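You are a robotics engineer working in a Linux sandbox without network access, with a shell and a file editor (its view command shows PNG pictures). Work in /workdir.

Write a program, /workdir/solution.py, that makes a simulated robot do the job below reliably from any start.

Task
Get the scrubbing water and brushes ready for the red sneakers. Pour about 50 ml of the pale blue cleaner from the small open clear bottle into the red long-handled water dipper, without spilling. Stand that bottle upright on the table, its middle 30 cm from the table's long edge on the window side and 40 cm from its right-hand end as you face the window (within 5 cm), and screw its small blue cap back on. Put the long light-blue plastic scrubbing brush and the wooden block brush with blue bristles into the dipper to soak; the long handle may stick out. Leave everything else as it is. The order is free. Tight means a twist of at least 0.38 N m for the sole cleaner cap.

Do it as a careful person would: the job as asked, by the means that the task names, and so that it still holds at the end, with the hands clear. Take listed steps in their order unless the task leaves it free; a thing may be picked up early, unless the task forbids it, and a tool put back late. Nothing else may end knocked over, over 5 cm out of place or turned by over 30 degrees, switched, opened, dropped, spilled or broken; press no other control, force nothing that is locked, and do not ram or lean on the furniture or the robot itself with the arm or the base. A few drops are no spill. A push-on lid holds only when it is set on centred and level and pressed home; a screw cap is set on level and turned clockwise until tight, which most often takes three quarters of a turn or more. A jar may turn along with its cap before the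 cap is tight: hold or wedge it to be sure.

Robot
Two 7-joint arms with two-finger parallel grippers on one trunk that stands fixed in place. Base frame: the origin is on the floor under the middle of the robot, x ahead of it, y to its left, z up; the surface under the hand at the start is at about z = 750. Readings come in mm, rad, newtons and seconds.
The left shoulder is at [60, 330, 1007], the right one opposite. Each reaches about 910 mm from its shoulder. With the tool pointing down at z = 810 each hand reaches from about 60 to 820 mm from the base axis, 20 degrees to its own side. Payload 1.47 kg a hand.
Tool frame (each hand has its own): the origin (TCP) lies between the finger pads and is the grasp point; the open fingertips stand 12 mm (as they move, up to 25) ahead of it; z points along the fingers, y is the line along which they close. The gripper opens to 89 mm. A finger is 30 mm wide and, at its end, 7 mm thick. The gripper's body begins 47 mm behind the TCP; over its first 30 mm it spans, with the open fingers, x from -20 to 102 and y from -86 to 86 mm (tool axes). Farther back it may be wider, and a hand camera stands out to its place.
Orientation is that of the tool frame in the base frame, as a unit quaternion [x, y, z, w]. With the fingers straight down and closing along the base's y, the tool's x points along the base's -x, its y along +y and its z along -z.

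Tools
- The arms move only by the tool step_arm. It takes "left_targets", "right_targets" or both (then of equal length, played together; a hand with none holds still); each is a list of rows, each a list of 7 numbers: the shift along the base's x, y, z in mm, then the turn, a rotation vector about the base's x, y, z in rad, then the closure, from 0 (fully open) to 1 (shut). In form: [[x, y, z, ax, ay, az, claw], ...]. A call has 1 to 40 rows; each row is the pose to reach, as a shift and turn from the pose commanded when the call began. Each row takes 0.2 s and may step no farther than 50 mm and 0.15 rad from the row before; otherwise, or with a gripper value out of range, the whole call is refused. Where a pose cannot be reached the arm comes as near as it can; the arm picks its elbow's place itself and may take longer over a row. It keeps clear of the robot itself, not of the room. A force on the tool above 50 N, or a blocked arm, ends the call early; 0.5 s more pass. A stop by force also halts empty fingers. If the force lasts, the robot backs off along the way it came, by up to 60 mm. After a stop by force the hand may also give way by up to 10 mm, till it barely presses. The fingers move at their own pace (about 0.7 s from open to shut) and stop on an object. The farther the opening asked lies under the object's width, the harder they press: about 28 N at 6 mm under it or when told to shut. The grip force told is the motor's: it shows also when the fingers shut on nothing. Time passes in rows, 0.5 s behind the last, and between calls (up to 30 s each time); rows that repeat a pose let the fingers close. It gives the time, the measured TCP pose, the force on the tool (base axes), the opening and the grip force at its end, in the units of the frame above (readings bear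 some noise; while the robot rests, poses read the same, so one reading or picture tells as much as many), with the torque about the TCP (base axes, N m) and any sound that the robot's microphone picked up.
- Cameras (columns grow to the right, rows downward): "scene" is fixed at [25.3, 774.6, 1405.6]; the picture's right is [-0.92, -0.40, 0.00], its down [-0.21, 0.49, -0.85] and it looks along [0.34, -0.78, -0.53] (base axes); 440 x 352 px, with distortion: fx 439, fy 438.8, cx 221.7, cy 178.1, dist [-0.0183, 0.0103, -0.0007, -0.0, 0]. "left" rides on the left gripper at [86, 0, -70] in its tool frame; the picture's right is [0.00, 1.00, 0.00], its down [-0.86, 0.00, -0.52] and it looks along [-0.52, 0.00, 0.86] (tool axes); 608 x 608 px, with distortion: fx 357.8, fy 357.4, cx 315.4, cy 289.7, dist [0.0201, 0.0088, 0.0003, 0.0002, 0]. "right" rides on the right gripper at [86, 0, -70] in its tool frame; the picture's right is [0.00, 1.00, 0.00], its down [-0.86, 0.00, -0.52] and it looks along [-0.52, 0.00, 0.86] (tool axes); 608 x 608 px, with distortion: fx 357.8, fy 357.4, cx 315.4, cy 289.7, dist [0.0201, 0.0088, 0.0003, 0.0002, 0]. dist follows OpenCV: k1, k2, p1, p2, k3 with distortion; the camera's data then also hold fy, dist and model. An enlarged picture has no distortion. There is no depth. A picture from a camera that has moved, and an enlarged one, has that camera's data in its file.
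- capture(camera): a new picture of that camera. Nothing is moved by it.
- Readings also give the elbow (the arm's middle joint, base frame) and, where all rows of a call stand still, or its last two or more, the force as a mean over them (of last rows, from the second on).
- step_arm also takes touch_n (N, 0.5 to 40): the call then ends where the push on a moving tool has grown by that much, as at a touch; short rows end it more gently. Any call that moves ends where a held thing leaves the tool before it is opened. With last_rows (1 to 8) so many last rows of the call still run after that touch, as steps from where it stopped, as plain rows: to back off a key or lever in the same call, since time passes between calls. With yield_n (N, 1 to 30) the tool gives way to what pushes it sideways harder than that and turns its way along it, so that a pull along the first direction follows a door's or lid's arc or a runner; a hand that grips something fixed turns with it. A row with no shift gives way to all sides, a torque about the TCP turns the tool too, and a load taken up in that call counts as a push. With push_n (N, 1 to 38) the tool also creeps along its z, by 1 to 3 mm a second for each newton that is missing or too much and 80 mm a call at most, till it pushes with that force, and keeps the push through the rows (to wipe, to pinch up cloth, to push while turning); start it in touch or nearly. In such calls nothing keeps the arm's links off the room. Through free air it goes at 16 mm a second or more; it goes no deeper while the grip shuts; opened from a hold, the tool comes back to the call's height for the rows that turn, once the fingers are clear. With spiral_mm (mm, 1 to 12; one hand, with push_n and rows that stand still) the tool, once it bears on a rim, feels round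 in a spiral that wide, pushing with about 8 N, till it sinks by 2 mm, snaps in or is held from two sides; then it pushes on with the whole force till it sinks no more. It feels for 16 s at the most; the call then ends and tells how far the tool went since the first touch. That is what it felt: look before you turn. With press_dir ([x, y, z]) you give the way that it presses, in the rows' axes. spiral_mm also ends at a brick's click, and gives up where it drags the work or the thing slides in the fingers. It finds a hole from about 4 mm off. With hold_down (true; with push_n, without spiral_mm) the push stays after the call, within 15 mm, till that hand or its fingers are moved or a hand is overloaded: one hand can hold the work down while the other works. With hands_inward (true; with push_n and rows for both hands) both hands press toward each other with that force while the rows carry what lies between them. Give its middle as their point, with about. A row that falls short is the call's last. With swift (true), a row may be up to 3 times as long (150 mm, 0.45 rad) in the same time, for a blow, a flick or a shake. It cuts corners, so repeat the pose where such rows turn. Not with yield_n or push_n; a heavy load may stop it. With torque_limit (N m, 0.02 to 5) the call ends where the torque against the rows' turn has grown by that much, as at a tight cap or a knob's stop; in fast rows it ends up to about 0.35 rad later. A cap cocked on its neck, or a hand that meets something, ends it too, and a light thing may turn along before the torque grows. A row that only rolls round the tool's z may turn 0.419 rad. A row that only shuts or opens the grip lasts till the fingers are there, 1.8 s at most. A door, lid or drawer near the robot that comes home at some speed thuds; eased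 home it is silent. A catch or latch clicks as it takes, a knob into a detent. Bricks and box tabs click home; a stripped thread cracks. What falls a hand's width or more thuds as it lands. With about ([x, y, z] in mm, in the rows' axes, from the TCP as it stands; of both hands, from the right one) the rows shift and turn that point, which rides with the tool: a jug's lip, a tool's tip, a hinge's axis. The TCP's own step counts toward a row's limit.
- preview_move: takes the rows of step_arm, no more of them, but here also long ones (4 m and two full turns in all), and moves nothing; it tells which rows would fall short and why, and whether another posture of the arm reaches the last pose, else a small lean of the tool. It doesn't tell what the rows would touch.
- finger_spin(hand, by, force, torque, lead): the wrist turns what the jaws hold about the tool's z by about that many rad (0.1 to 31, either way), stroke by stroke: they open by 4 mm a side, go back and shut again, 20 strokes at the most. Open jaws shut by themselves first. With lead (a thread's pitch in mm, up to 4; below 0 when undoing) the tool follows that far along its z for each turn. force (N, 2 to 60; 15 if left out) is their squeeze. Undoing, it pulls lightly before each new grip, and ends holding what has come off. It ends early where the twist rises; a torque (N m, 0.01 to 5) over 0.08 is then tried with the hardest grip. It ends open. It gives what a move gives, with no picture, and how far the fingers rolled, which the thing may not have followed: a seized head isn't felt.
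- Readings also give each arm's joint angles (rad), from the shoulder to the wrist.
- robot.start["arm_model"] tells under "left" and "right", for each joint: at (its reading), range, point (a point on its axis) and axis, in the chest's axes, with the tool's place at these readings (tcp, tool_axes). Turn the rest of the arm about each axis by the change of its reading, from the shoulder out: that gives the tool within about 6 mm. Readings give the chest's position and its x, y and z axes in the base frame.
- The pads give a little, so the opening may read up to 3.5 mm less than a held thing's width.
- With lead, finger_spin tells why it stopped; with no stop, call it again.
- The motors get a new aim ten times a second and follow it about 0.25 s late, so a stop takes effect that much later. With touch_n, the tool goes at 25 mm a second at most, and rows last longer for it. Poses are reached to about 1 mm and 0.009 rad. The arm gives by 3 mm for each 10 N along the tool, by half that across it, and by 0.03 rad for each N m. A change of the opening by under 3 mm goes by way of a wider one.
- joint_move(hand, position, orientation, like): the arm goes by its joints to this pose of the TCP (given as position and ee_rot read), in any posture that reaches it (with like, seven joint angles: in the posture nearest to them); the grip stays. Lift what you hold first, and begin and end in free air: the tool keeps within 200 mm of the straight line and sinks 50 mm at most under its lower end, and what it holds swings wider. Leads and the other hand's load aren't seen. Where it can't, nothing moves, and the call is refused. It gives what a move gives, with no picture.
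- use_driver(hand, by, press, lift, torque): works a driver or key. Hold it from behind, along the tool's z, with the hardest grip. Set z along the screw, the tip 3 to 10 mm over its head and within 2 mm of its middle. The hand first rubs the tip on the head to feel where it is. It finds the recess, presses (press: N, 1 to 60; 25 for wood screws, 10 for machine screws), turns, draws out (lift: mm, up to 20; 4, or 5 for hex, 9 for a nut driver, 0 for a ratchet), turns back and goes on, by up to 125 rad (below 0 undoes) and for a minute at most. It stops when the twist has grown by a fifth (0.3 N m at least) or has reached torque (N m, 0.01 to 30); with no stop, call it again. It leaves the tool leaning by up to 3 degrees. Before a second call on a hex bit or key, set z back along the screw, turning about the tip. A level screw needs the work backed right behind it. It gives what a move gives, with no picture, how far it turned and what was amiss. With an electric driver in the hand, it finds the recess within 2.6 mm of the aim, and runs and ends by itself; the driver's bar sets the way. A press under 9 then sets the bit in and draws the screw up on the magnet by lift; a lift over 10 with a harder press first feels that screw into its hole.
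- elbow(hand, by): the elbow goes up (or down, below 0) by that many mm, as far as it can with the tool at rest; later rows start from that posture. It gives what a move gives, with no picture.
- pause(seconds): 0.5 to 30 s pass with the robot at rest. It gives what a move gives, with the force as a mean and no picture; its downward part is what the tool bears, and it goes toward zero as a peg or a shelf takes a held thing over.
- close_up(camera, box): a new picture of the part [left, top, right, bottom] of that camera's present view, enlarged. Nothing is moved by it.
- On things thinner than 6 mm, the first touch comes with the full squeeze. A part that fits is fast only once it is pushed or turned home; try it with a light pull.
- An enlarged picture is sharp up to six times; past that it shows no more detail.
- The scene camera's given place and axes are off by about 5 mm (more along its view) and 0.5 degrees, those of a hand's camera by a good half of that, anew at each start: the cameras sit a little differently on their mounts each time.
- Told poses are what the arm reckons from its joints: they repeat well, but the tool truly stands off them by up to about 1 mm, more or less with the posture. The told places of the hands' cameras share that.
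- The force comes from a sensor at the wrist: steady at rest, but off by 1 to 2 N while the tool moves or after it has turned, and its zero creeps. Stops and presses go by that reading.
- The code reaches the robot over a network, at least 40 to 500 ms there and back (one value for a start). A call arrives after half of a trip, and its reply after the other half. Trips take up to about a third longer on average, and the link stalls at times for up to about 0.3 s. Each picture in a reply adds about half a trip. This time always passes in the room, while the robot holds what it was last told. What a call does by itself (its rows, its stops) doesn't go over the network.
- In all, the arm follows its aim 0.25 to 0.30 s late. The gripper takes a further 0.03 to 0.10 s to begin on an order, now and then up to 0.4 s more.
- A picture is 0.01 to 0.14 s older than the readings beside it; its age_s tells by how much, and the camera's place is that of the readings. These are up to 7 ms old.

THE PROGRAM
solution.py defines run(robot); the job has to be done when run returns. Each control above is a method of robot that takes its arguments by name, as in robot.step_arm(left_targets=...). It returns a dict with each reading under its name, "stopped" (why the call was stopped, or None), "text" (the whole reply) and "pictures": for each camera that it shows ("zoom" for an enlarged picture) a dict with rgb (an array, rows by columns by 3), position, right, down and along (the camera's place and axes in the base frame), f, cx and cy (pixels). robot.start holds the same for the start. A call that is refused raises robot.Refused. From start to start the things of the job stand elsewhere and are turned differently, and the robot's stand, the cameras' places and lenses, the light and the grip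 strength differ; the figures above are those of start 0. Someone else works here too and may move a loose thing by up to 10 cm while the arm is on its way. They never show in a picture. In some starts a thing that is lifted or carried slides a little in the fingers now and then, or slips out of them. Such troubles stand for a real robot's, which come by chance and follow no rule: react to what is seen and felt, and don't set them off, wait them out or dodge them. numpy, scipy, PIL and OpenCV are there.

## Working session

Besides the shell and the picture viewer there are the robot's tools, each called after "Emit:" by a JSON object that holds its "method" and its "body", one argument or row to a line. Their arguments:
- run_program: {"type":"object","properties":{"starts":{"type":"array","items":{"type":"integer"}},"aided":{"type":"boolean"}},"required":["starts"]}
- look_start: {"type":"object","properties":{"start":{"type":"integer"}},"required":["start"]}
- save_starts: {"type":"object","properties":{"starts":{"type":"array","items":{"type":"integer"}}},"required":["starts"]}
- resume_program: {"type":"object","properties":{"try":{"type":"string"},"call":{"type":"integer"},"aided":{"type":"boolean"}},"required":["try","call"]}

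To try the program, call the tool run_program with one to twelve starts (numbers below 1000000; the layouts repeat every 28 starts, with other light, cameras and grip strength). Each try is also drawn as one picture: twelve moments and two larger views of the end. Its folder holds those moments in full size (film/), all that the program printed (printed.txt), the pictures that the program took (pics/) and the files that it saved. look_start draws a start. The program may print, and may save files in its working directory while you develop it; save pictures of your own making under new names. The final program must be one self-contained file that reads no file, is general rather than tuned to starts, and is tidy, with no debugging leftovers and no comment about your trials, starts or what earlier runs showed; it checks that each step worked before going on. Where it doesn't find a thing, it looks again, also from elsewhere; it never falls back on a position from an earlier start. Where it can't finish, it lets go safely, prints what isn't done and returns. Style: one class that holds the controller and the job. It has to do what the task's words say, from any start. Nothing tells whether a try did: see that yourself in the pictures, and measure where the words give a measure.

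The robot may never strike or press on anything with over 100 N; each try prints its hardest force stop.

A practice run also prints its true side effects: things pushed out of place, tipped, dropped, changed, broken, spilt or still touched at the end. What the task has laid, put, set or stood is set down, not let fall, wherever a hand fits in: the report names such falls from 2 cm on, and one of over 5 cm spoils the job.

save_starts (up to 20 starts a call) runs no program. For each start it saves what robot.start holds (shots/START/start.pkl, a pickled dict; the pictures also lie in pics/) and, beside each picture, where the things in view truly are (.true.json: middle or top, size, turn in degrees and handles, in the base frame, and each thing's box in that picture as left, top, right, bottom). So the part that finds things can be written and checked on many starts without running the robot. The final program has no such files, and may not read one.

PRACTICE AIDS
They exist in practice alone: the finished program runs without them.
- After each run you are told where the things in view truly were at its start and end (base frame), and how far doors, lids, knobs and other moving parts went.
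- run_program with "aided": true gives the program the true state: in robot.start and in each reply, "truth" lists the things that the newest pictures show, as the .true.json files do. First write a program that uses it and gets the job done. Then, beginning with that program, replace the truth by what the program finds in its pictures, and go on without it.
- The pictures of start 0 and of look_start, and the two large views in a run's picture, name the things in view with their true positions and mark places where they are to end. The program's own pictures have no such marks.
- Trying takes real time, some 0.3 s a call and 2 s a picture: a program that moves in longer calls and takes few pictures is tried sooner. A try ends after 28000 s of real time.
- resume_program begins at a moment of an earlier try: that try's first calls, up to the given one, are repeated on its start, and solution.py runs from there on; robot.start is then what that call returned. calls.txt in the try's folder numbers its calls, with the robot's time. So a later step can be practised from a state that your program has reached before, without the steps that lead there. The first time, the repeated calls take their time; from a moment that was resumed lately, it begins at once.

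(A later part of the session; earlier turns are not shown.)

```bash
cd /workdir/dev; cp -r src src_032 2>/dev/null; ls; cat build.sh; sh build.sh final; wc -l ../solution.py; sed -n 1,330p ../solution.py
```

```text
base.py
build.sh
c1.py
c2.py
c3.py
c4.py
c5.py
dbg.py
e.py
ed.py
fake.py
fp.py
kin.py
m1.py
m2.py
m3.py
m_left.png
m_right.png
m_scene.png
main.py
mont.py
mv.py
old_main.py
sc.py
sm.py
src
src_029
src_032
st.py
t.py
t1.py
t10.py
t11.py
t12.py
t13.py
t14.py
t15.py
t16.py
t17.py
t18.py
t19.py
t2.py
t3.py
t4.py
t5.py
t6.py
t7.py
t8.py
t9.py
tc.py
tr.sh
tv.py
tw.py
util.py
v.png
x1.py
x2.py
x3.py
x4.py
x5.py
cd /workdir/dev; cat src/*.py > main.py
if [ "$1" = dbg ]; then cat main.py dbg.py $2 > ../solution.py; fi
if [ "$1" = final ]; then cp main.py ../solution.py; fi
1395 ../solution.py
"""Gets the scrubbing water and the brushes ready for the red sneakers.

The robot surveys the table with its hand cameras, pours the cleaner into the dipper, stands the
bottle at its place, screws the cap on while the other hand holds the bottle, and lays both brushes
into the dipper. Lengths are in mm and angles in degrees unless a name says otherwise.
"""
import contextlib
import itertools

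import cv2
import numpy as np
from scipy import ndimage, optimize
from scipy.spatial.transform import Rotation

UP = np.array([0.0, 0.0, 1.0])
TABLE = 750.0               # height of the table top
HIGH = 310.0                # the hands travel this far above the table
CARRY = 190.0               # and the foot of a carried thing this far
FULL_OPENING, BOTTLE_OPENING = 88.7, 72.0
PAD_MIDDLE = 4.0            # the middle of the pads lies this far ahead of the TCP when they hold the bottle
CAMERA_SLACK = 20.0         # a hand camera may sit this far off its told place, along its view

# The job's measures.
DOSE_ML = 50.0
FROM_WINDOW_EDGE, FROM_RIGHT_END = 300.0, 400.0
TIGHT_NM = 0.38

# Round things as (radius, height) from the foot up, and every thing's length, width and height.
BOTTLE = [(22, 0), (22, 90), (12, 103), (12, 116)]
CAP = [(15, 0), (15, 14)]
BOWL = [(64, 0), (68, 5), (78, 113), (84, 116), (84, 120)]
SIZE = {"bottle": (44, 44, 116), "cap": (30, 30, 14), "dipper": (168, 168, 120),
        "long brush": (235, 40, 30), "block brush": (112, 34, 43)}
BOTTLE_WALL = 1.0
WATER = 65.0                # depth of the water in the dipper
LIP_HEAD = 3.9              # the liquid stands this far above the lip when the flow dies down
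SIDEWAYS = 78.0             # tipped this far to the hand's side, the bottle keeps its tilt if it swings in the pads
CAP_SEAT = 109.0            # height of the cap's lower edge where it meets the bottle's thread
LEAST_SLIDE = {"bottle": (1.0, 0.8), "cap": (2.2, 6.0)}     # the least shift and swing in the fingers that show

# The things' colours: ranges of hue and of saturation, and the least brightness.
COLOUR = {"bottle": ((198, 230), (0.12, 0.8), 60), "cap": ((195, 220), (0.45, 1), 60),
          "dipper": ((-12, 10), (0.75, 1), 60), "long brush": ((198, 235), (0.12, 0.7), 70),
          "block brush": ((12, 40), (0.3, 0.9), 35)}

# The tool's places (x, y), azimuths and pitches from which the table is surveyed; each hand rests at its last one.
CAMERA_DOWN = 59.0
LOOKOUTS = {"right": [((340, -200), 180, 90), ((560, -130), 0, CAMERA_DOWN), ((560, -440), 0, CAMERA_DOWN)],
            "left": [((350, 130), 180, 90), ((520, 100), 0, CAMERA_DOWN), ((350, 210), -35, CAMERA_DOWN)]}
SPARE_LOOKOUTS = {"right": [((330, -200), 20, CAMERA_DOWN), ((680, -250), 0, CAMERA_DOWN)],
                  "left": [((300, 20), -45, CAMERA_DOWN), ((450, 340), 0, CAMERA_DOWN)]}

# Cells of the space over the table.
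CELL = 10.0
GRID = np.stack(np.meshgrid(np.arange(100, 1100, CELL), np.arange(-800, 700, CELL), TABLE + np.arange(5, 200, CELL),
                            indexing="ij"), -1)


# ---------------------------------------------------------------- geometry

def heading(azimuth):
    """The level unit vector that points along an azimuth."""
    return np.array([np.cos(np.radians(azimuth)), np.sin(np.radians(azimuth)), 0.0])


def azimuth_of(vector):
    return float(np.degrees(np.arctan2(vector[1], vector[0])))


def on_table(xy):
    return np.array([xy[0], xy[1], TABLE])


def apart(a, b):
    """The level distance between two points."""
    return float(np.hypot(a[0] - b[0], a[1] - b[1]))


def turned(axis, angle):
    return Rotation.from_rotvec(np.asarray(axis) * np.radians(angle)).as_matrix()


def frame(azimuth, pitch, camera_below=False):
    """Tool axes with the fingers along an azimuth, pitched down, and closing level."""
    z = heading(azimuth) * np.cos(np.radians(pitch)) - UP * np.sin(np.radians(pitch))
    y = heading(azimuth + (90 if camera_below else -90))
    return np.column_stack([np.cross(y, z), y, z])


def turned_surface(profile):
    """Points all over the side of a round thing, about its foot."""
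    radii, heights = np.array(profile, float).T
    height, angle = np.meshgrid(np.linspace(0, heights[-1], int(heights[-1]) + 1), np.radians(np.arange(0, 360, 3)))
    radius = np.interp(height, heights, radii)
    return np.stack([radius * np.cos(angle), radius * np.sin(angle), height], -1).reshape(-1, 3)


def between(start, end, shares):
    """Positions and axes at those shares of the straight way between two poses."""
    turn = Rotation.from_matrix(end[1] @ start[1].T).as_rotvec()
    shares = np.asarray(shares)[:, None]
    return start[0] + shares * (end[0] - start[0]), Rotation.from_rotvec(shares * turn).as_matrix() @ start[1]


def angle_between(axes, other):
    return float(np.degrees(Rotation.from_matrix(other @ axes.T).magnitude()))


def raised(pose, by):
    return pose[0] + UP * by, pose[1]


def at_height(pose, height):
    return on_table(pose[0]) + UP * height, pose[1]


def backed_off(pose, by):
    return pose[0] - pose[1][:, 2] * by, pose[1]


def footprint(name, thing, margin):
    """The cells of the grid over a thing, widened by a margin."""
    length, width, _ = SIZE[name]
    offset, along = (GRID[:, :, :1] - thing["at"])[..., :2], heading(thing.get("azimuth", 0))[:2]
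    nearest = np.clip(offset @ along, (width - length) / 2, (length - width) / 2)[..., None] * along
    return np.linalg.norm(offset - nearest, axis=-1) <= width / 2 + margin


def bottle_volume(level):
    """The millilitres in the upright bottle at a level below its shoulder."""
    return np.pi * (BOTTLE[0][0] - BOTTLE_WALL) ** 2 * (level - BOTTLE_WALL) / 1000


def tilt_to_keep(volume):
    """The tilt at which the bottle keeps that many millilitres."""
    radii, heights = np.array(BOTTLE, float).T
    x, z = np.meshgrid(np.arange(-radii[0], radii[0], 0.25), np.arange(BOTTLE_WALL, heights[-1], 0.25))
    cells = 2 * np.sqrt(np.maximum((np.interp(z, heights, radii) - BOTTLE_WALL) ** 2 - x * x, 0)) / 16000
    tilts = np.radians(np.arange(110, 30, -1))
    kept = [cells[(z - heights[-1]) * np.cos(tilt) - (x - radii[-1] + BOTTLE_WALL) * np.sin(tilt) < LIP_HEAD].sum()
            for tilt in tilts]
    return float(np.degrees(np.interp(volume, kept, tilts)))


# ---------------------------------------------------------------- the arms

def fingertip_lead(opening):
    """How far the fingertips stand ahead of the TCP."""
    return float(np.interp(opening, [0, 30, 60, 89], [25, 24, 19.5, 12]))


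def hand_spheres(opening):
    """The gripper, its camera and the wrist as rows of x, y, z and radius in the tool frame."""
    tip, knuckle = fingertip_lead(opening), np.interp(opening, [0, 89], [48, 86])
    spheres = [(0, y, -67, 25) for y in (-28, 0, 28)]
    spheres += [(0, 0, -170, 40), (0, 0, -210, 42), (0, 0, -250, 44), (-46, 0, -90, 18), (-46, 0, -105, 18)]
    spheres += [(91, 0, -80, 20), (60, 0, -103, 10)]
    for side in (-1, 1):
        spheres += [(x, side * (opening / 2 + 4), tip - back, 5.5) for x in (-10, 0, 10) for back in (5, 18, 31)]
        spheres += [(x, side * (opening / 2 + 11), tip - 45, 9) for x in (-7, 7)]
        spheres += [(0, side * (opening / 2 + knuckle + 4) / 2, tip - 56, 10), (0, side * (knuckle - 8), tip - 68, 9)]
        spheres += [(0, side * 19, -97, 32), (0, side * 10, -130, 37)]
    return np.array(spheres, float)


def read_arm(start, hand):
    """An arm's model in the base frame."""
    model, origin, chest = start["arm_model"][hand], np.array(start["chest position"]), np.array(start["chest axes"])
    axis = np.array(model["axis"]) @ chest
    low, high = np.array(model["range"]).T
    return {"axis": axis / np.linalg.norm(axis, axis=1, keepdims=True), "at": np.array(model["at"]),
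            "links": np.vstack([model["point"], model["tcp"]]) @ chest + origin,
            "tool": (np.array(model["tool_axes"]) @ chest).T, "low": low, "high": high}


def arm_pose(arm, postures):
    """The TCP, the tool's axes, and the joints' places and axes for rows of joint angles."""
    turn = np.tile(np.eye(3), (len(postures), 1, 1))
    place = np.tile(arm["links"][0], (len(postures), 1))
    places, axes = [], []
    for joint, axis in enumerate(arm["axis"]):
        places.append(place)
        axes.append(turn @ axis)
        angle, cross = (postures[:, joint] - arm["at"][joint])[:, None, None], np.cross(np.eye(3), axis)
        turn = turn @ (np.eye(3) + np.sin(angle) * cross + (1 - np.cos(angle)) * (cross @ cross))
        place = place + turn @ (arm["links"][joint + 1] - arm["links"][joint])
    return place, turn @ arm["tool"], np.stack(places, 1), np.stack(axes, 1)


def arm_reach(arm, positions, tools, postures, rounds):
    """Moves rows of joint angles toward tool poses, favouring a high elbow; also gives what is missed."""
    for left in range(rounds, -1, -1):
        tcp, tool, places, axes = arm_pose(arm, postures)
        miss = np.hstack([(positions - tcp) / 300, Rotation.from_matrix(tools @ tool.transpose(0, 2, 1)).as_rotvec()])
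        if left:
            effect = np.concatenate([np.cross(axes, tcp[:, None] - places) / 300, axes], 2)
            jacobian = effect.transpose(0, 2, 1)
            inverse = effect @ np.linalg.inv(jacobian @ effect + 1e-3 * np.eye(6))
            elbow = np.cross(axes, places[:, 3:4] - places)[..., 2:] / 600 * (np.arange(7) < 3)[:, None] * (left > 3)
            step = (inverse @ (miss[..., None] - jacobian @ elbow) + elbow)[..., 0]
            step *= 0.4 / np.maximum(abs(step).max(1, keepdims=True), 0.4)
            postures = np.clip(postures + step, arm["low"], arm["high"])
    return postures, np.linalg.norm(miss, axis=1)


def seed_postures(arm, position):
    """Postures that face a position, one for each way of holding the wrist."""
    wrists = [(0, 1.2, 0), (2.2, 0.7, -2.2), (-2.2, 0.7, 2.2), (2.2, 0.7, 0.8), (-2.2, 0.7, -0.8)]
    postures = np.array([(0, 0.3, 0, 1.8, *wrist) for wrist in wrists])
    facing = azimuth_of(arm_pose(arm, postures)[0][0] - arm["links"][0])
    postures[:, 0] = np.radians((azimuth_of(position - arm["links"][0]) - facing + 180) % 360 - 180)
    return postures


def rate_routes(arm, routes, seeds, opening, room):
    """The cost of each route and the posture to begin it in, out of that route's seed postures.

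    A route is a list of poses. It costs for joint travel and for coming near to the joints' ends or to things.
    """
    count, shares = len(seeds[0]), np.linspace(0.25, 1, 4)
    ways = [[between(route[0], route[0], [0]), *(between(a, b, shares) for a, b in zip(route, route[1:]))]
            for route in routes]
    positions = np.repeat([np.vstack([leg[0] for leg in way]) for way in ways], count, 0)
    tools = np.repeat([np.vstack([leg[1] for leg in way]) for way in ways], count, 0)
    first = postures = arm_reach(arm, positions[:, 0], tools[:, 0], np.vstack(seeds), 30)[0]
    spheres = hand_spheres(opening)
    radii = np.append(spheres[:, 3], [48] * 3)
    cost, margins, gaps = 2 * first[:, 2] ** 2 + 3 * (first[:, 5] < 0), np.inf, np.inf
    for position, tool in zip(positions.transpose(1, 0, 2), tools.transpose(1, 0, 2, 3)):
        before = postures
        postures, miss = arm_reach(arm, position, tool, postures, 5)
        cost += 0.3 * ((postures - before) ** 2).sum(1) + 1000 * (miss > 0.01)
        margins = np.minimum(margins, np.minimum(postures - arm["low"], arm["high"] - postures))
        places = arm_pose(arm, postures)[2]
        forearm = [places[:, 5:6] + share * (places[:, 4:5] - places[:, 5:6]) for share in (0, 0.5, 1)]
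        middles = np.hstack([position[:, None] + spheres[:, :3] @ tool.transpose(0, 2, 1), *forearm])
        cells = np.moveaxis((middles - GRID[0, 0, 0]) / CELL, -1, 0)
        gaps = np.minimum(gaps, ndimage.map_coordinates(room, cells, order=1, mode="nearest") - radii)
    cost += (np.maximum(0.45 - margins, 0) ** 2).sum(1) / 0.15 ** 2
    cost += (np.maximum(30 - gaps, 0) ** 2).sum(1) / 30 ** 2 + (np.clip(8 - gaps, 0, 20) ** 2).sum(1) / 5 ** 2
    best = cost.reshape(-1, count).argmin(1) + count * np.arange(len(routes))
    return cost[best], first[best]


# ---------------------------------------------------------------- pictures

def true_colours(rgb):
    """Takes out the colour cast, going by the grey table and fingers, and mends overexposed whites and blues."""
    dim = rgb[(rgb.min(2) > 25) & (rgb.max(2) < 170)][::5]
    cast = np.ones(3, np.float32)
    for evenness in (0.55, 0.8, 0.85):
        grey = dim[(dim / cast).min(1) > evenness * (dim / cast).max(1)]
        if len(grey) > 200:
            cast = np.median(grey / grey.mean(1, keepdims=True), axis=0)
    balanced = rgb / cast
    balanced = np.where(rgb > 250, balanced.max(2, keepdims=True), balanced)
    red, green, blue = np.moveaxis(balanced, 2, 0)
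    return np.dstack([red, green, np.where(rgb[..., 2] > 240, np.maximum(blue, green + 0.7 * (green - red)), blue)])


def prepare(raw):
    """Adds to a picture its camera matrices and its true colours."""
    picture = {**raw, "expected": {}}
    picture["position"] = np.array(raw["position"], float)
    picture["axes"] = np.array([raw["right"], raw["down"], raw["along"]], float)
    picture["matrix"] = np.array([[raw["f"], 0, raw["cx"]], [0, raw.get("fy", raw["f"]), raw["cy"]], [0, 0, 1]], float)
    picture["dist"] = np.array(raw.get("dist", np.zeros(5)), float)
    picture["colour"] = true_colours(cv2.GaussianBlur(np.asarray(raw["rgb"], np.float32), (0, 0), 0.8) + 1)
    picture["hsv"] = cv2.split(cv2.cvtColor(picture["colour"], cv2.COLOR_RGB2HSV))
    return picture


def project(picture, points):
    """The pixels at which base-frame points show."""
    local = (points - picture["position"]) @ picture["axes"].T
    x, y = np.moveaxis(local[..., :2] / np.maximum(local[..., 2:], 1.0), -1, 0)
    k1, k2, p1, p2, k3 = picture["dist"]
    r2 = np.minimum(x * x + y * y, 2.5)
    radial = 1 + r2 * (k1 + r2 * (k2 + r2 * k3))
    bent = np.stack([x * radial + 2 * p1 * x * y + p2 * (r2 + 2 * x * x),
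                     y * radial + 2 * p2 * x * y + p1 * (r2 + 2 * y * y)], -1)
    return bent * np.diag(picture["matrix"])[:2] + picture["matrix"][:2, 2]


def on_plane(picture, pixels, height):
    """Where the pixels' rays meet the level plane at that height above the table."""
    flat = cv2.undistortPoints(np.asarray(pixels, float).reshape(-1, 1, 2), picture["matrix"], picture["dist"])[:, 0]
    rays = np.column_stack([flat, np.ones(len(flat))]) @ picture["axes"]
    reach = (TABLE + height - picture["position"][2]) / np.minimum(rays[:, 2], -1e-3)
    return picture["position"] + rays * reach[:, None]


def sample(image, pixels):
    """The image's values at the pixels; NaN outside it."""
    return ndimage.map_coordinates(image, [pixels[..., 1], pixels[..., 0]], output=float, order=1, cval=np.nan)


def pixels_per_mm(picture, point):
    return picture["f"] / max((point - picture["position"]) @ picture["axes"][2], 30.0)


def coloured(picture, hue, saturation, darkest):
    """The mask of pixels within a range of hue and one of saturation."""
    h, s, v = picture["hsv"]
    return ((h - hue[0]) % 360 <= hue[1] - hue[0]) & (s >= saturation[0]) & (s <= saturation[1]) & (v >= darkest)


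def white(picture):
    """The mask of colourless pixels that are far brighter than the table."""
    _, saturation, value = picture["hsv"]
    return (saturation < 0.2) & (value > min(2.2 * np.median(value[saturation < 0.2]), 240))


def paleness(picture):
    return np.log(picture["colour"][..., 2] + 15)


def blueness(picture):
    return np.log((picture["colour"][..., 2] + 15) / (picture["colour"][..., 0] + 15))


def blue_excess(picture):
    return np.maximum(picture["colour"][..., 2] - picture["colour"][..., 0], 0) / 100


def red_excess(picture):
    return np.maximum(picture["colour"][..., 0] - picture["colour"][..., 1], 0) / 150


def patches(picture, mask, height, closing):
```

```bash
cd /workdir; sed -n 330,760p solution.py
```

```text
def patches(picture, mask, height, closing):
    """The outlines of the mask's patches, the largest first, as points on a level plane."""
    kernel = cv2.getStructuringElement(cv2.MORPH_ELLIPSE, (closing, closing))
    mask = cv2.morphologyEx(mask.astype(np.uint8), cv2.MORPH_OPEN, np.ones((2, 2), np.uint8))
    mask = cv2.morphologyEx(mask, cv2.MORPH_CLOSE, kernel)
    contours = sorted(cv2.findContours(mask, cv2.RETR_EXTERNAL, cv2.CHAIN_APPROX_NONE)[0], key=cv2.contourArea)
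    return [on_plane(picture, c[:, 0], height) for c in contours[::-1] if cv2.contourArea(c) > 60]


def bounding_box(points):
    """The middle, length, width and azimuth of the smallest rectangle round level points."""
    middle, (a, b), angle = cv2.minAreaRect(points[:, :2].astype(np.float32))
    return on_table(middle), max(a, b), min(a, b), angle if a >= b else angle + 90


def outline(picture, points):
    """Which of a body's points make its outline in the picture, and the outward directions there."""
    pixels = project(picture, points)
    offset = pixels - pixels.mean(0)
    spread, axes = np.linalg.eigh(np.cov(offset.T))
    even = offset @ axes / np.sqrt(spread) @ axes.T
    sector = ((np.arctan2(even[:, 1], even[:, 0]) / (2 * np.pi) + 0.5) * 72).astype(int) % 72
    order = np.lexsort((np.hypot(*even.T), sector))
    chosen = order[np.append(np.diff(sector[order]) > 0, True)]
    tangent = np.roll(pixels[chosen], -1, 0) - np.roll(pixels[chosen], 1, 0)
    return chosen, tangent[:, ::-1] * [1, -1] / (np.linalg.norm(tangent, axis=1, keepdims=True) + 1e-9)


def edge_steps(picture, image, points, outward, gap):
    """By how much the image falls across an outline, squashed to between -1 and 1."""
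    pixels = project(picture, points)
    step = sample(image, pixels - outward * gap) - sample(image, pixels + outward * gap)
    return np.tanh(np.nan_to_num(step) / 0.4)


def fit_outline(picture, image, surface, place, guess, gaps):
    """Adjusts the values with which place(values, surface) puts a body's outline on the image's edges.

    The edges are judged across each of the gaps, in pixels, in turn. Gives the values and the share of
    the outline along which an edge shows.
    """
    values = np.array(guess, float)
    for gap in gaps:
        chosen, outward = outline(picture, place(values, surface))
        values = optimize.minimize(
            lambda trial: -edge_steps(picture, image, place(trial, surface[chosen]), outward, gap).mean(),
            values, method="Nelder-Mead",
            options={"initial_simplex": np.vstack([values, values + min(0.7 * gap, 3) * np.eye(len(values))]),
                     "xatol": 0.03, "fatol": 1e-4}).x
    steps = edge_steps(picture, image, place(values, surface[chosen]), outward, 2.0)
    return values, float((steps > 0.25).mean())


def fit_standing(picture, image, profile, guess, span):
    """Finds a round thing that stands within span of the guess, where its foot shows, and how well its outline does.

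    The camera's place is least certain along its view, so the thing may show somewhat nearer or farther than it is.
    """
    def foot(values):
        return on_table(guess) + values * [1, 1, 0] + view * CAMERA_SLACK * np.tanh(values[..., 2:] / 5)

    def place(values, points):
        return points + foot(values)

    surface, steps = turned_surface(profile), np.linspace(-span, span, 21)
    view = on_table(guess) + surface.mean(0) - picture["position"]
    view /= np.linalg.norm(view)
    chosen, outward = outline(picture, surface + on_table(guess))
    gap = max(2.0, span / 10 * pixels_per_mm(picture, on_table(guess)))
    fits = []
    for depth in (0, -3, 3):
        trials = np.array(list(itertools.product(steps, steps, [depth])))
        scores = edge_steps(picture, image, place(trials[:, None], surface[chosen]), outward, gap).mean(1)
        fits.append(fit_outline(picture, image, surface, place, trials[scores.argmax()], gaps=(4, 1.5)))
    values, share = max(fits, key=lambda fit: fit[1])
    return {"at": foot(values * [1, 1, 0]), "foot": foot(values), "share": share}


def best_of(finds, least):
    return max((find for find in finds if find["share"] >= least), key=lambda find: find["share"], default=None)


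def agreed(finds):
    """The best find, at the mean place of those that agree with it."""
    best = best_of(finds, -np.inf)
    return {**best, "at": np.mean([find["at"] for find in finds if apart(find["at"], best["at"]) < 20], axis=0)}


def share_inside(picture, mask, points):
    """The share of the points that show inside the mask."""
    return float(np.mean(sample(mask.astype(np.float32), project(picture, points)) > 0.5))


def ring(middle, radius):
    return middle + radius * np.array([heading(azimuth) for azimuth in range(0, 360, 5)])


def see_cap(picture):
    """Finds the cap, and tells whether its dark hollow is up."""
    mask, pale = coloured(picture, *COLOUR["cap"]), paleness(picture)
    finds = []
    for patch in patches(picture, mask, 10, 3):
        middle, length, width, _ = bounding_box(patch)
        if width > 20 and length < 55:
            find = fit_standing(picture, blue_excess(picture), CAP, middle, 10)
            inner, rim = (ring(find["foot"] + UP * CAP[-1][1], radius) for radius in (10, 13.5))
            if share_inside(picture, blueness(picture) > 0.25, inner) > 0.7:
                shade = sample(pale, project(picture, rim)) - sample(pale, project(picture, inner))
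                finds.append({**find, "hollow": np.nanmedian(shade) > 0.15})
    return best_of(finds, 0.75)


def see_bottle(picture):
    """Finds the bottle by its outline, where the cleaner's colour shows or where the bottle is expected."""
    mask = coloured(picture, *COLOUR["bottle"])
    finds = []
    for patch in patches(picture, mask, 40, 5)[:8]:
        middle, length, width, _ = bounding_box(patch)
        if 12 < width < 70 and 25 < length < 260:
            find = fit_standing(picture, paleness(picture), BOTTLE, middle, 35)
            if share_inside(picture, mask, ring(find["foot"] + UP * 25, 12)) > 0.25:
                finds.append(find)
    if "bottle" in picture["expected"]:
        finds.append(fit_standing(picture, paleness(picture), BOTTLE, picture["expected"]["bottle"], 15))
    return best_of(finds, 0.68)


def see_dipper(picture):
    """Finds the dipper's bowl at either end of a red patch, or where it is expected."""
    mask = coloured(picture, *COLOUR["dipper"])
    guesses = [(picture["expected"]["dipper"], span) for span in (15, 60) if "dipper" in picture["expected"]]
    for patch in patches(picture, mask, BOWL[-1][1], 7)[:3]:
        middle, length, width, azimuth = bounding_box(patch)
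        if width > 40 and 120 < length < 450:
            guesses += [(middle + heading(azimuth) * end * max(length / 2 - BOWL[-1][0], 0), 60) for end in (-1, 1)]
    finds = [fit_standing(picture, red_excess(picture), BOWL, guess, span) for guess, span in guesses]
    red_rimmed = [find for find in finds if share_inside(picture, mask, ring(find["foot"] + UP * 118, 80)) > 0.38]
    return best_of(red_rimmed, 0.42)


def see_long_brush(picture):
    """The long brush's middle, and the azimuth from its handle to its head with the white bristles."""
    blue = coloured(picture, *COLOUR["long brush"])
    closing = int(7 * picture["f"] / (picture["position"][2] - TABLE)) | 1
    finds = []
    for patch in patches(picture, blue, 14, closing) + patches(picture, blue | white(picture), 14, closing):
        middle, length, width, azimuth = bounding_box(patch)
        if 205 < length < 275 and 22 < width < 75:
            along, across = (patch - middle) @ heading(azimuth), (patch - middle) @ heading(azimuth + 90)
            if np.ptp(across[along > 65]) < np.ptp(across[along < -65]):
                along = -along
            parts = [abs(along - station) < 15 for station in (-70, 10, 85)]
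            misfit = abs(np.array([length, *(np.ptp(across[part]) for part in parts)]) - [238, 20, 16, 46]).sum()
            tail, neck, _ = (patch[part].mean(0) for part in parts)
            misfit += 25 * share_inside(picture, blueness(picture) < 0.03, np.linspace(tail, neck, 30))
            azimuth = azimuth_of(neck - tail)
            along = (patch - neck) @ heading(azimuth)
            finds.append({"at": on_table(neck + heading(azimuth) * (along.min() + along.max()) / 2),
                          "azimuth": azimuth, "share": 1 - misfit / 100})
    return best_of(finds, 0.55)


def see_tufts(picture, middle, azimuth):
    """How far to the left of a block's middle its evenly spaced blue tufts show; None if they do not."""
    along, across = np.arange(-44.0, 45), np.arange(-36.0, 37, 2)
    points = middle + UP * 28 + across[:, None, None] * heading(azimuth + 90) + along[:, None] * heading(azimuth)
    rows = np.nan_to_num(sample(blueness(picture), project(picture, points))) * np.hanning(len(along))
    ripple = abs(np.fft.rfft(rows)[:, 7:10]).max(1) * 4 / len(along)
    return np.average(across, weights=ripple > ripple.max() / 2) if np.percentile(ripple, 80) > 0.028 else None


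def see_block_brush(picture):
    """The middle and azimuth of the wooden block with the blue tufts, which may lie on its side."""
    closing = int(9 * picture["f"] / (picture["position"][2] - TABLE)) | 1
    finds = []
    for patch in patches(picture, coloured(picture, *COLOUR["block brush"]), 14, closing):
        middle, length, width, azimuth = bounding_box(patch)
        if 92 < length < 135 and 12 < width < 52:
            tufts = see_tufts(picture, middle, azimuth)
            if tufts and abs(tufts) > 15:
                middle = middle + heading(azimuth + 90) * 12 * np.sign(tufts)
            if tufts is not None or apart(middle, picture["expected"].get("block brush", UP)) < 15:
                misfit = abs(length - 112) + abs(width - 35)
                finds.append({"at": middle, "azimuth": azimuth, "share": 1 - misfit / 60})
    return best_of(finds, 0.3)


SEE = {"bottle": see_bottle, "cap": see_cap, "dipper": see_dipper,
       "long brush": see_long_brush, "block brush": see_block_brush}


def shows_capped(picture, foot):
    return share_inside(picture, coloured(picture, *COLOUR["cap"]), ring(foot + UP * (CAP_SEAT + 11), 12)) > 0.6


def see_soaking(picture, name, dipper):
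    """Where a brush shows in the dipper, seen from above; or None. The long one crosses the rim just once."""
    radius, height = BOWL[-1]
    mask = coloured(picture, *COLOUR[name]) | (white(picture) & (name == "long brush"))
    for rim, water in zip(patches(picture, mask, height, 5), patches(picture, mask, WATER + 10, 5)):
        distance = np.linalg.norm((rim - dipper)[:, :2], axis=1)
        inside, crossing = water[distance < radius], rim[abs(distance - radius + 6) < 3]
        if len(inside) > 20 and (name != "long brush" or len(crossing) > 2 and bounding_box(crossing)[1] < 45):
            middle, length, width, azimuth = bounding_box(inside)
            if length > 35 and width > 8 and apart(middle, dipper) < 70:
                return {"at": middle, "azimuth": azimuth}
    return None


def see_level(picture, foot):
    """The height of the liquid in the standing bottle, from the bright disc of its surface."""
    heights = np.arange(8.0, BOTTLE[1][1], 0.25)
    discs = np.array([ring(foot + UP * height, BOTTLE[0][0] - BOTTLE_WALL) for height in heights])
    pixels = project(picture, discs)
    tangent = np.roll(pixels, 1, 1) - np.roll(pixels, -1, 1)
    outward = tangent[..., ::-1] * [1, -1] / np.linalg.norm(tangent, axis=-1, keepdims=True)
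    steps = edge_steps(picture, 3 * paleness(picture) + blue_excess(picture), discs, outward, 2.0)
    liquid = (blueness(picture) > 0.08) | (picture["hsv"][2] > 245)
    score = np.where(sample(liquid.astype(float), pixels - 3 * outward) > 0.5, steps, 0).mean(1)
    return float(heights[score.argmax()]) if score.max() > 0.2 else None


def slid(pose, height, slide):
    """A thing's foot and axes after a slide: a shift along its own axes and swings about its x and y."""
    foot, axes = pose
    swung = axes @ Rotation.from_rotvec(np.radians([slide[3], slide[4], 0])).as_matrix()
    return foot + axes @ (slide[:3] + UP * height / 2) - swung[:, 2] * height / 2, swung


def see_slide(picture, name, pose, guess):
    """How far the held bottle or cap shows off a pose, and how well its outline shows."""
    def place(slide, points):
        foot, axes = slid(pose, SIZE[name][2], slide)
        return foot + points @ axes.T

    if name == "bottle":
        surface, reach, image = turned_surface(BOTTLE), 60, paleness(picture)
    else:
        surface, reach, image = turned_surface(CAP), 12, np.maximum(picture["colour"] @ [-1.3, 0, 1], 0)
        image /= 2 * np.percentile(sample(image, project(picture, place(guess, surface))), 70) + 10
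    near = fit_outline(picture, image, surface, place, guess, gaps=(4, 1.5))
    fits = [near]
    if near[1] < 0.85:
        trials = []
        for z in range(-reach, 13, 4):
            chosen, outward = outline(picture, place(guess + [0, 0, z, 0, 0], surface))
            for x, y, swing in itertools.product(range(-12, 13, 3), (-4, 0, 4), range(-16, 17, 4)):
                trial = guess + [x, y, z, 0, swing]
                trials.append((-edge_steps(picture, image, place(trial, surface[chosen]), outward, 9).mean(), trial))
        trials.sort(key=lambda trial: trial[0])
        fits += [fit_outline(picture, image, surface, place, trial, gaps=(9, 4, 2.5, 1.5)) for _, trial in trials[:4]]
    return max(fits, key=lambda fit: fit[1] + 0.1 * (fit is near))


def bare_table(picture):
    """An image that is 1 on the plain grey table top, NaN on the hand's own parts and 0 elsewhere."""
    _, saturation, value = picture["hsv"]
    own = np.zeros(value.shape, np.uint8)
    own[int(0.88 * len(own)):] = 1
    for sphere in picture["hand"]:
        if (sphere[:3] - picture["position"]) @ picture["axes"][2] > 30:
            radius = (sphere[3] + 6) * pixels_per_mm(picture, sphere[:3])
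            cv2.circle(own, project(picture, sphere[:3]).astype(int), int(radius), 1, -1)
    shade = np.log(cv2.GaussianBlur(value, (0, 0), 1.0) + 10)
    smooth = cv2.morphologyEx(shade, cv2.MORPH_GRADIENT, np.ones((5, 5), np.uint8)) < 0.15
    plain = smooth & (cv2.blur(saturation, (5, 5)) < 0.25) & (own == 0)
    plain &= value > 0.55 * np.median(value[plain])
    plain = cv2.morphologyEx(plain.astype(np.uint8), cv2.MORPH_OPEN, np.ones((15, 15), np.uint8))
    _, labels, stats, _ = cv2.connectedComponentsWithStats(plain, connectivity=4)
    bare = np.zeros(value.shape, np.float32)
    typical = np.median(value[plain > 0])
    for label in 1 + np.flatnonzero(stats[1:, cv2.CC_STAT_AREA] > 4000):
        region = labels == label
        if region.sum() > 20000 or (np.median(value[region]) < 1.2 * typical and np.median(saturation[region]) < 0.13):
            bare[region] = 1
    return np.where(own > 0, np.nan, cv2.dilate(bare, np.ones((5, 5), np.uint8)))


def see_table_corner(pictures):
    """The table's far right corner and the azimuth across the table; None unless both edges show."""
    x, y = np.meshgrid(np.arange(200.0, 1300, 4), np.arange(-1000.0, 500, 4), indexing="ij")
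    top = np.dstack([x, y, np.full(x.shape, TABLE)])
    views = np.array([sample(picture["bare"], project(picture, top)) for picture in pictures])
    bare = (views > 0.5).any(0)
    beyond = (views < 0.5).any(0) & ~bare

    def edge(azimuth, axis, step):
        """How many border points lie on the best line across the azimuth, and how far out it is."""
        out = top[bare & np.roll(beyond, -step, axis)] @ heading(azimuth)
        near = abs(out[:, None] - out) < 5
        best = near[near.sum(1).argmax()] if len(out) else []
        return np.sum(best), (out[best].mean() if len(out) else 0.0), azimuth

    count, far, azimuth = max(edge(azimuth, 0, 1) for azimuth in np.arange(-20, 20.1, 0.5))
    end_count, end, _ = edge(azimuth - 90, 1, -1)
    if min(count, end_count) < 40:
        return None
    return on_table(heading(azimuth) * far + heading(azimuth - 90) * end), azimuth


def carve_clutter(pictures, corner, azimuth):
    """The cells of the grid where something may be, since the table does not show through them.

    Clear things can pass for table, so two pictures that show something colourless outvote one that does not.
    """
    pixels = [project(picture, GRID) for picture in pictures]
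    views = np.array([sample(picture["bare"], where) for picture, where in zip(pictures, pixels)])
    grey = np.array([sample(coloured(picture, (0, 360), (0, 0.25), 55).astype(float), where) > 0.5
                     for picture, where in zip(pictures, pixels)])
    closed = ~(views > 0.5).any(0)
    clear = (((views < 0.5) & grey).sum(0) >= 2) & ((views > 0.5).sum(0) < 2)
    standing = np.cumprod(closed | clear, axis=2).astype(bool)
    jutting = ndimage.binary_opening(closed & ((views < 0.5).sum(0) >= 3), np.ones((2, 2, 2)))
    across, along = ((GRID[:, :, 0] - corner) @ heading(azimuth + turn) for turn in (180, 90))
    regions = ndimage.label(~closed[:, :, 0])[0]
    width = across[regions == 1 + np.bincount(regions.ravel())[1:].argmax()].max()
    return (standing | jutting) & ((abs(across - width / 2) < width / 2 - 25) & (along > 25))[..., None]

# ---------------------------------------------------------------- the robot and its job

class Job:
    """Controls both arms and does the job. A step that goes amiss raises RuntimeError and is tried anew."""

    def __init__(self, robot):
        self.robot = robot
        self.state = robot.start
        self.arms = {hand: read_arm(robot.start, hand) for hand in LOOKOUTS}
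        self.closure = {hand: 0.0 for hand in LOOKOUTS}
        self.load = {hand: None for hand in LOOKOUTS}
        self.cramped = {hand: False for hand in LOOKOUTS}
        self.things = {}
        self.clutter = np.zeros(GRID.shape[:3], bool)
        self.corner = None
        self.goal = None
        self.full_volume = None
        self.cap_rest = None
        self.cap_turn = 0.0

    # ------------------------------------------------------------ moving

    def pose(self, hand):
        return (np.array(self.state[f"{hand}_position"], float),
                Rotation.from_quat(self.state[f"{hand}_ee_rot"]).as_matrix())

    def nearer_hand(self, point):
        return min(self.arms, key=lambda hand: apart(self.arms[hand]["links"][0], point))

    def outward(self, hand, point):
        """The azimuth from an arm's shoulder to a point."""
        return azimuth_of(point - self.arms[hand]["links"][0])

    @staticmethod
    def other(hand):
        return "left" if hand == "right" else "right"

    def rows(self, hand, poses):
        position, axes = self.pose(hand)
        return [np.r_[place - position, Rotation.from_matrix(tool @ axes.T).as_rotvec(), self.closure[hand]].tolist()
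                for place, tool in poses]

    def one_call(self, hand, poses):
        """As many of the first poses as the rows of one call can tell."""
        return list(itertools.takewhile(lambda pose: angle_between(self.pose(hand)[1], pose[1]) < 170, poses[:40]))

    def step(self, hand, rows, **options):
        """Runs rows and tells whether a touch or twist that was asked for ended them."""
        self.state = self.robot.step_arm(**{f"{hand}_targets": rows}, **options)
        stopped, load = self.state["stopped"], self.load[hand]
        if load and self.state[f"{hand}_width"] < load["width"] / 2:
            self.load[hand] = None
            self.things.pop(load["name"], None)
            raise RuntimeError(f"the {load['name']} slipped out of the {hand} hand")
        if stopped and "asked" not in stopped:
            raise RuntimeError(stopped)
        return bool(stopped)

    def move(self, hand, *poses, stride=45.0, turn=7.5, **options):
        """Goes straight from pose to pose, by at most that stride and turn in a row; tells of a touch.

        On a cramped route the hand feels its way, and any touch that was not asked for is a mishap.
        """
        if self.cramped[hand] and not options:
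            if self.move(hand, *poses, stride=stride, turn=turn, touch_n=8):
                raise RuntimeError(f"the {hand} hand met something on its way")
            return False
        way, start = [], self.pose(hand)
        for end in poses:
            count = int(max(np.linalg.norm(end[0] - start[0]) / stride, angle_between(start[1], end[1]) / turn)) + 1
            way += zip(*between(start, end, np.arange(1, count + 1) / count))
            start = end
        while way:
            part = self.one_call(hand, way)
            way = way[len(part):]
            if self.step(hand, self.rows(hand, part), **options):
                return True
            position, axes = self.pose(hand)
            if np.linalg.norm(position - part[-1][0]) > 8 or angle_between(axes, part[-1][1]) > 4:
                raise RuntimeError(f"the {hand} hand fell short of its aim")
        return False

    def grip(self, hand, opening):
        self.closure[hand] = float(1 - opening / FULL_OPENING)
        self.step(hand, self.rows(hand, [self.pose(hand)]))

    def take(self, hand, name, widths, pose):
        """Shuts the fingers on a thing that has that foot and those axes, and notes how it sits in the hand."""
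        self.grip(hand, 0)
        width = self.state[f"{hand}_width"]
        if not widths[0] < width < widths[1]:
            self.grip(hand, min(max(width, widths[1]) + 12, FULL_OPENING))
            raise RuntimeError(f"the grip on the {name} is {width:.0f} mm wide")
        position, axes = self.pose(hand)
        seat = axes.T @ (pose[0] - position), axes.T @ pose[1]
        self.load[hand] = {"name": name, "width": width, "rest": (position, axes), "first seat": seat, "seat": seat}

    def let_go(self, hand, opening):
        self.load[hand] = None
        self.grip(hand, opening)

    def held_pose(self, hand, seat="seat"):
        """The foot and axes of what the hand holds."""
        (position, axes), (foot, thing_axes) = self.pose(hand), self.load[hand][seat]
        return position + axes @ foot, axes @ thing_axes

    @staticmethod
    def tool_for(seat, foot, axes):
        """The tool pose that gives a thing which sits so in the hand that foot and those axes."""
        tool = axes @ seat[1].T
        return foot - tool @ seat[0], tool

    def reach_down(self, hand, grasp):
```

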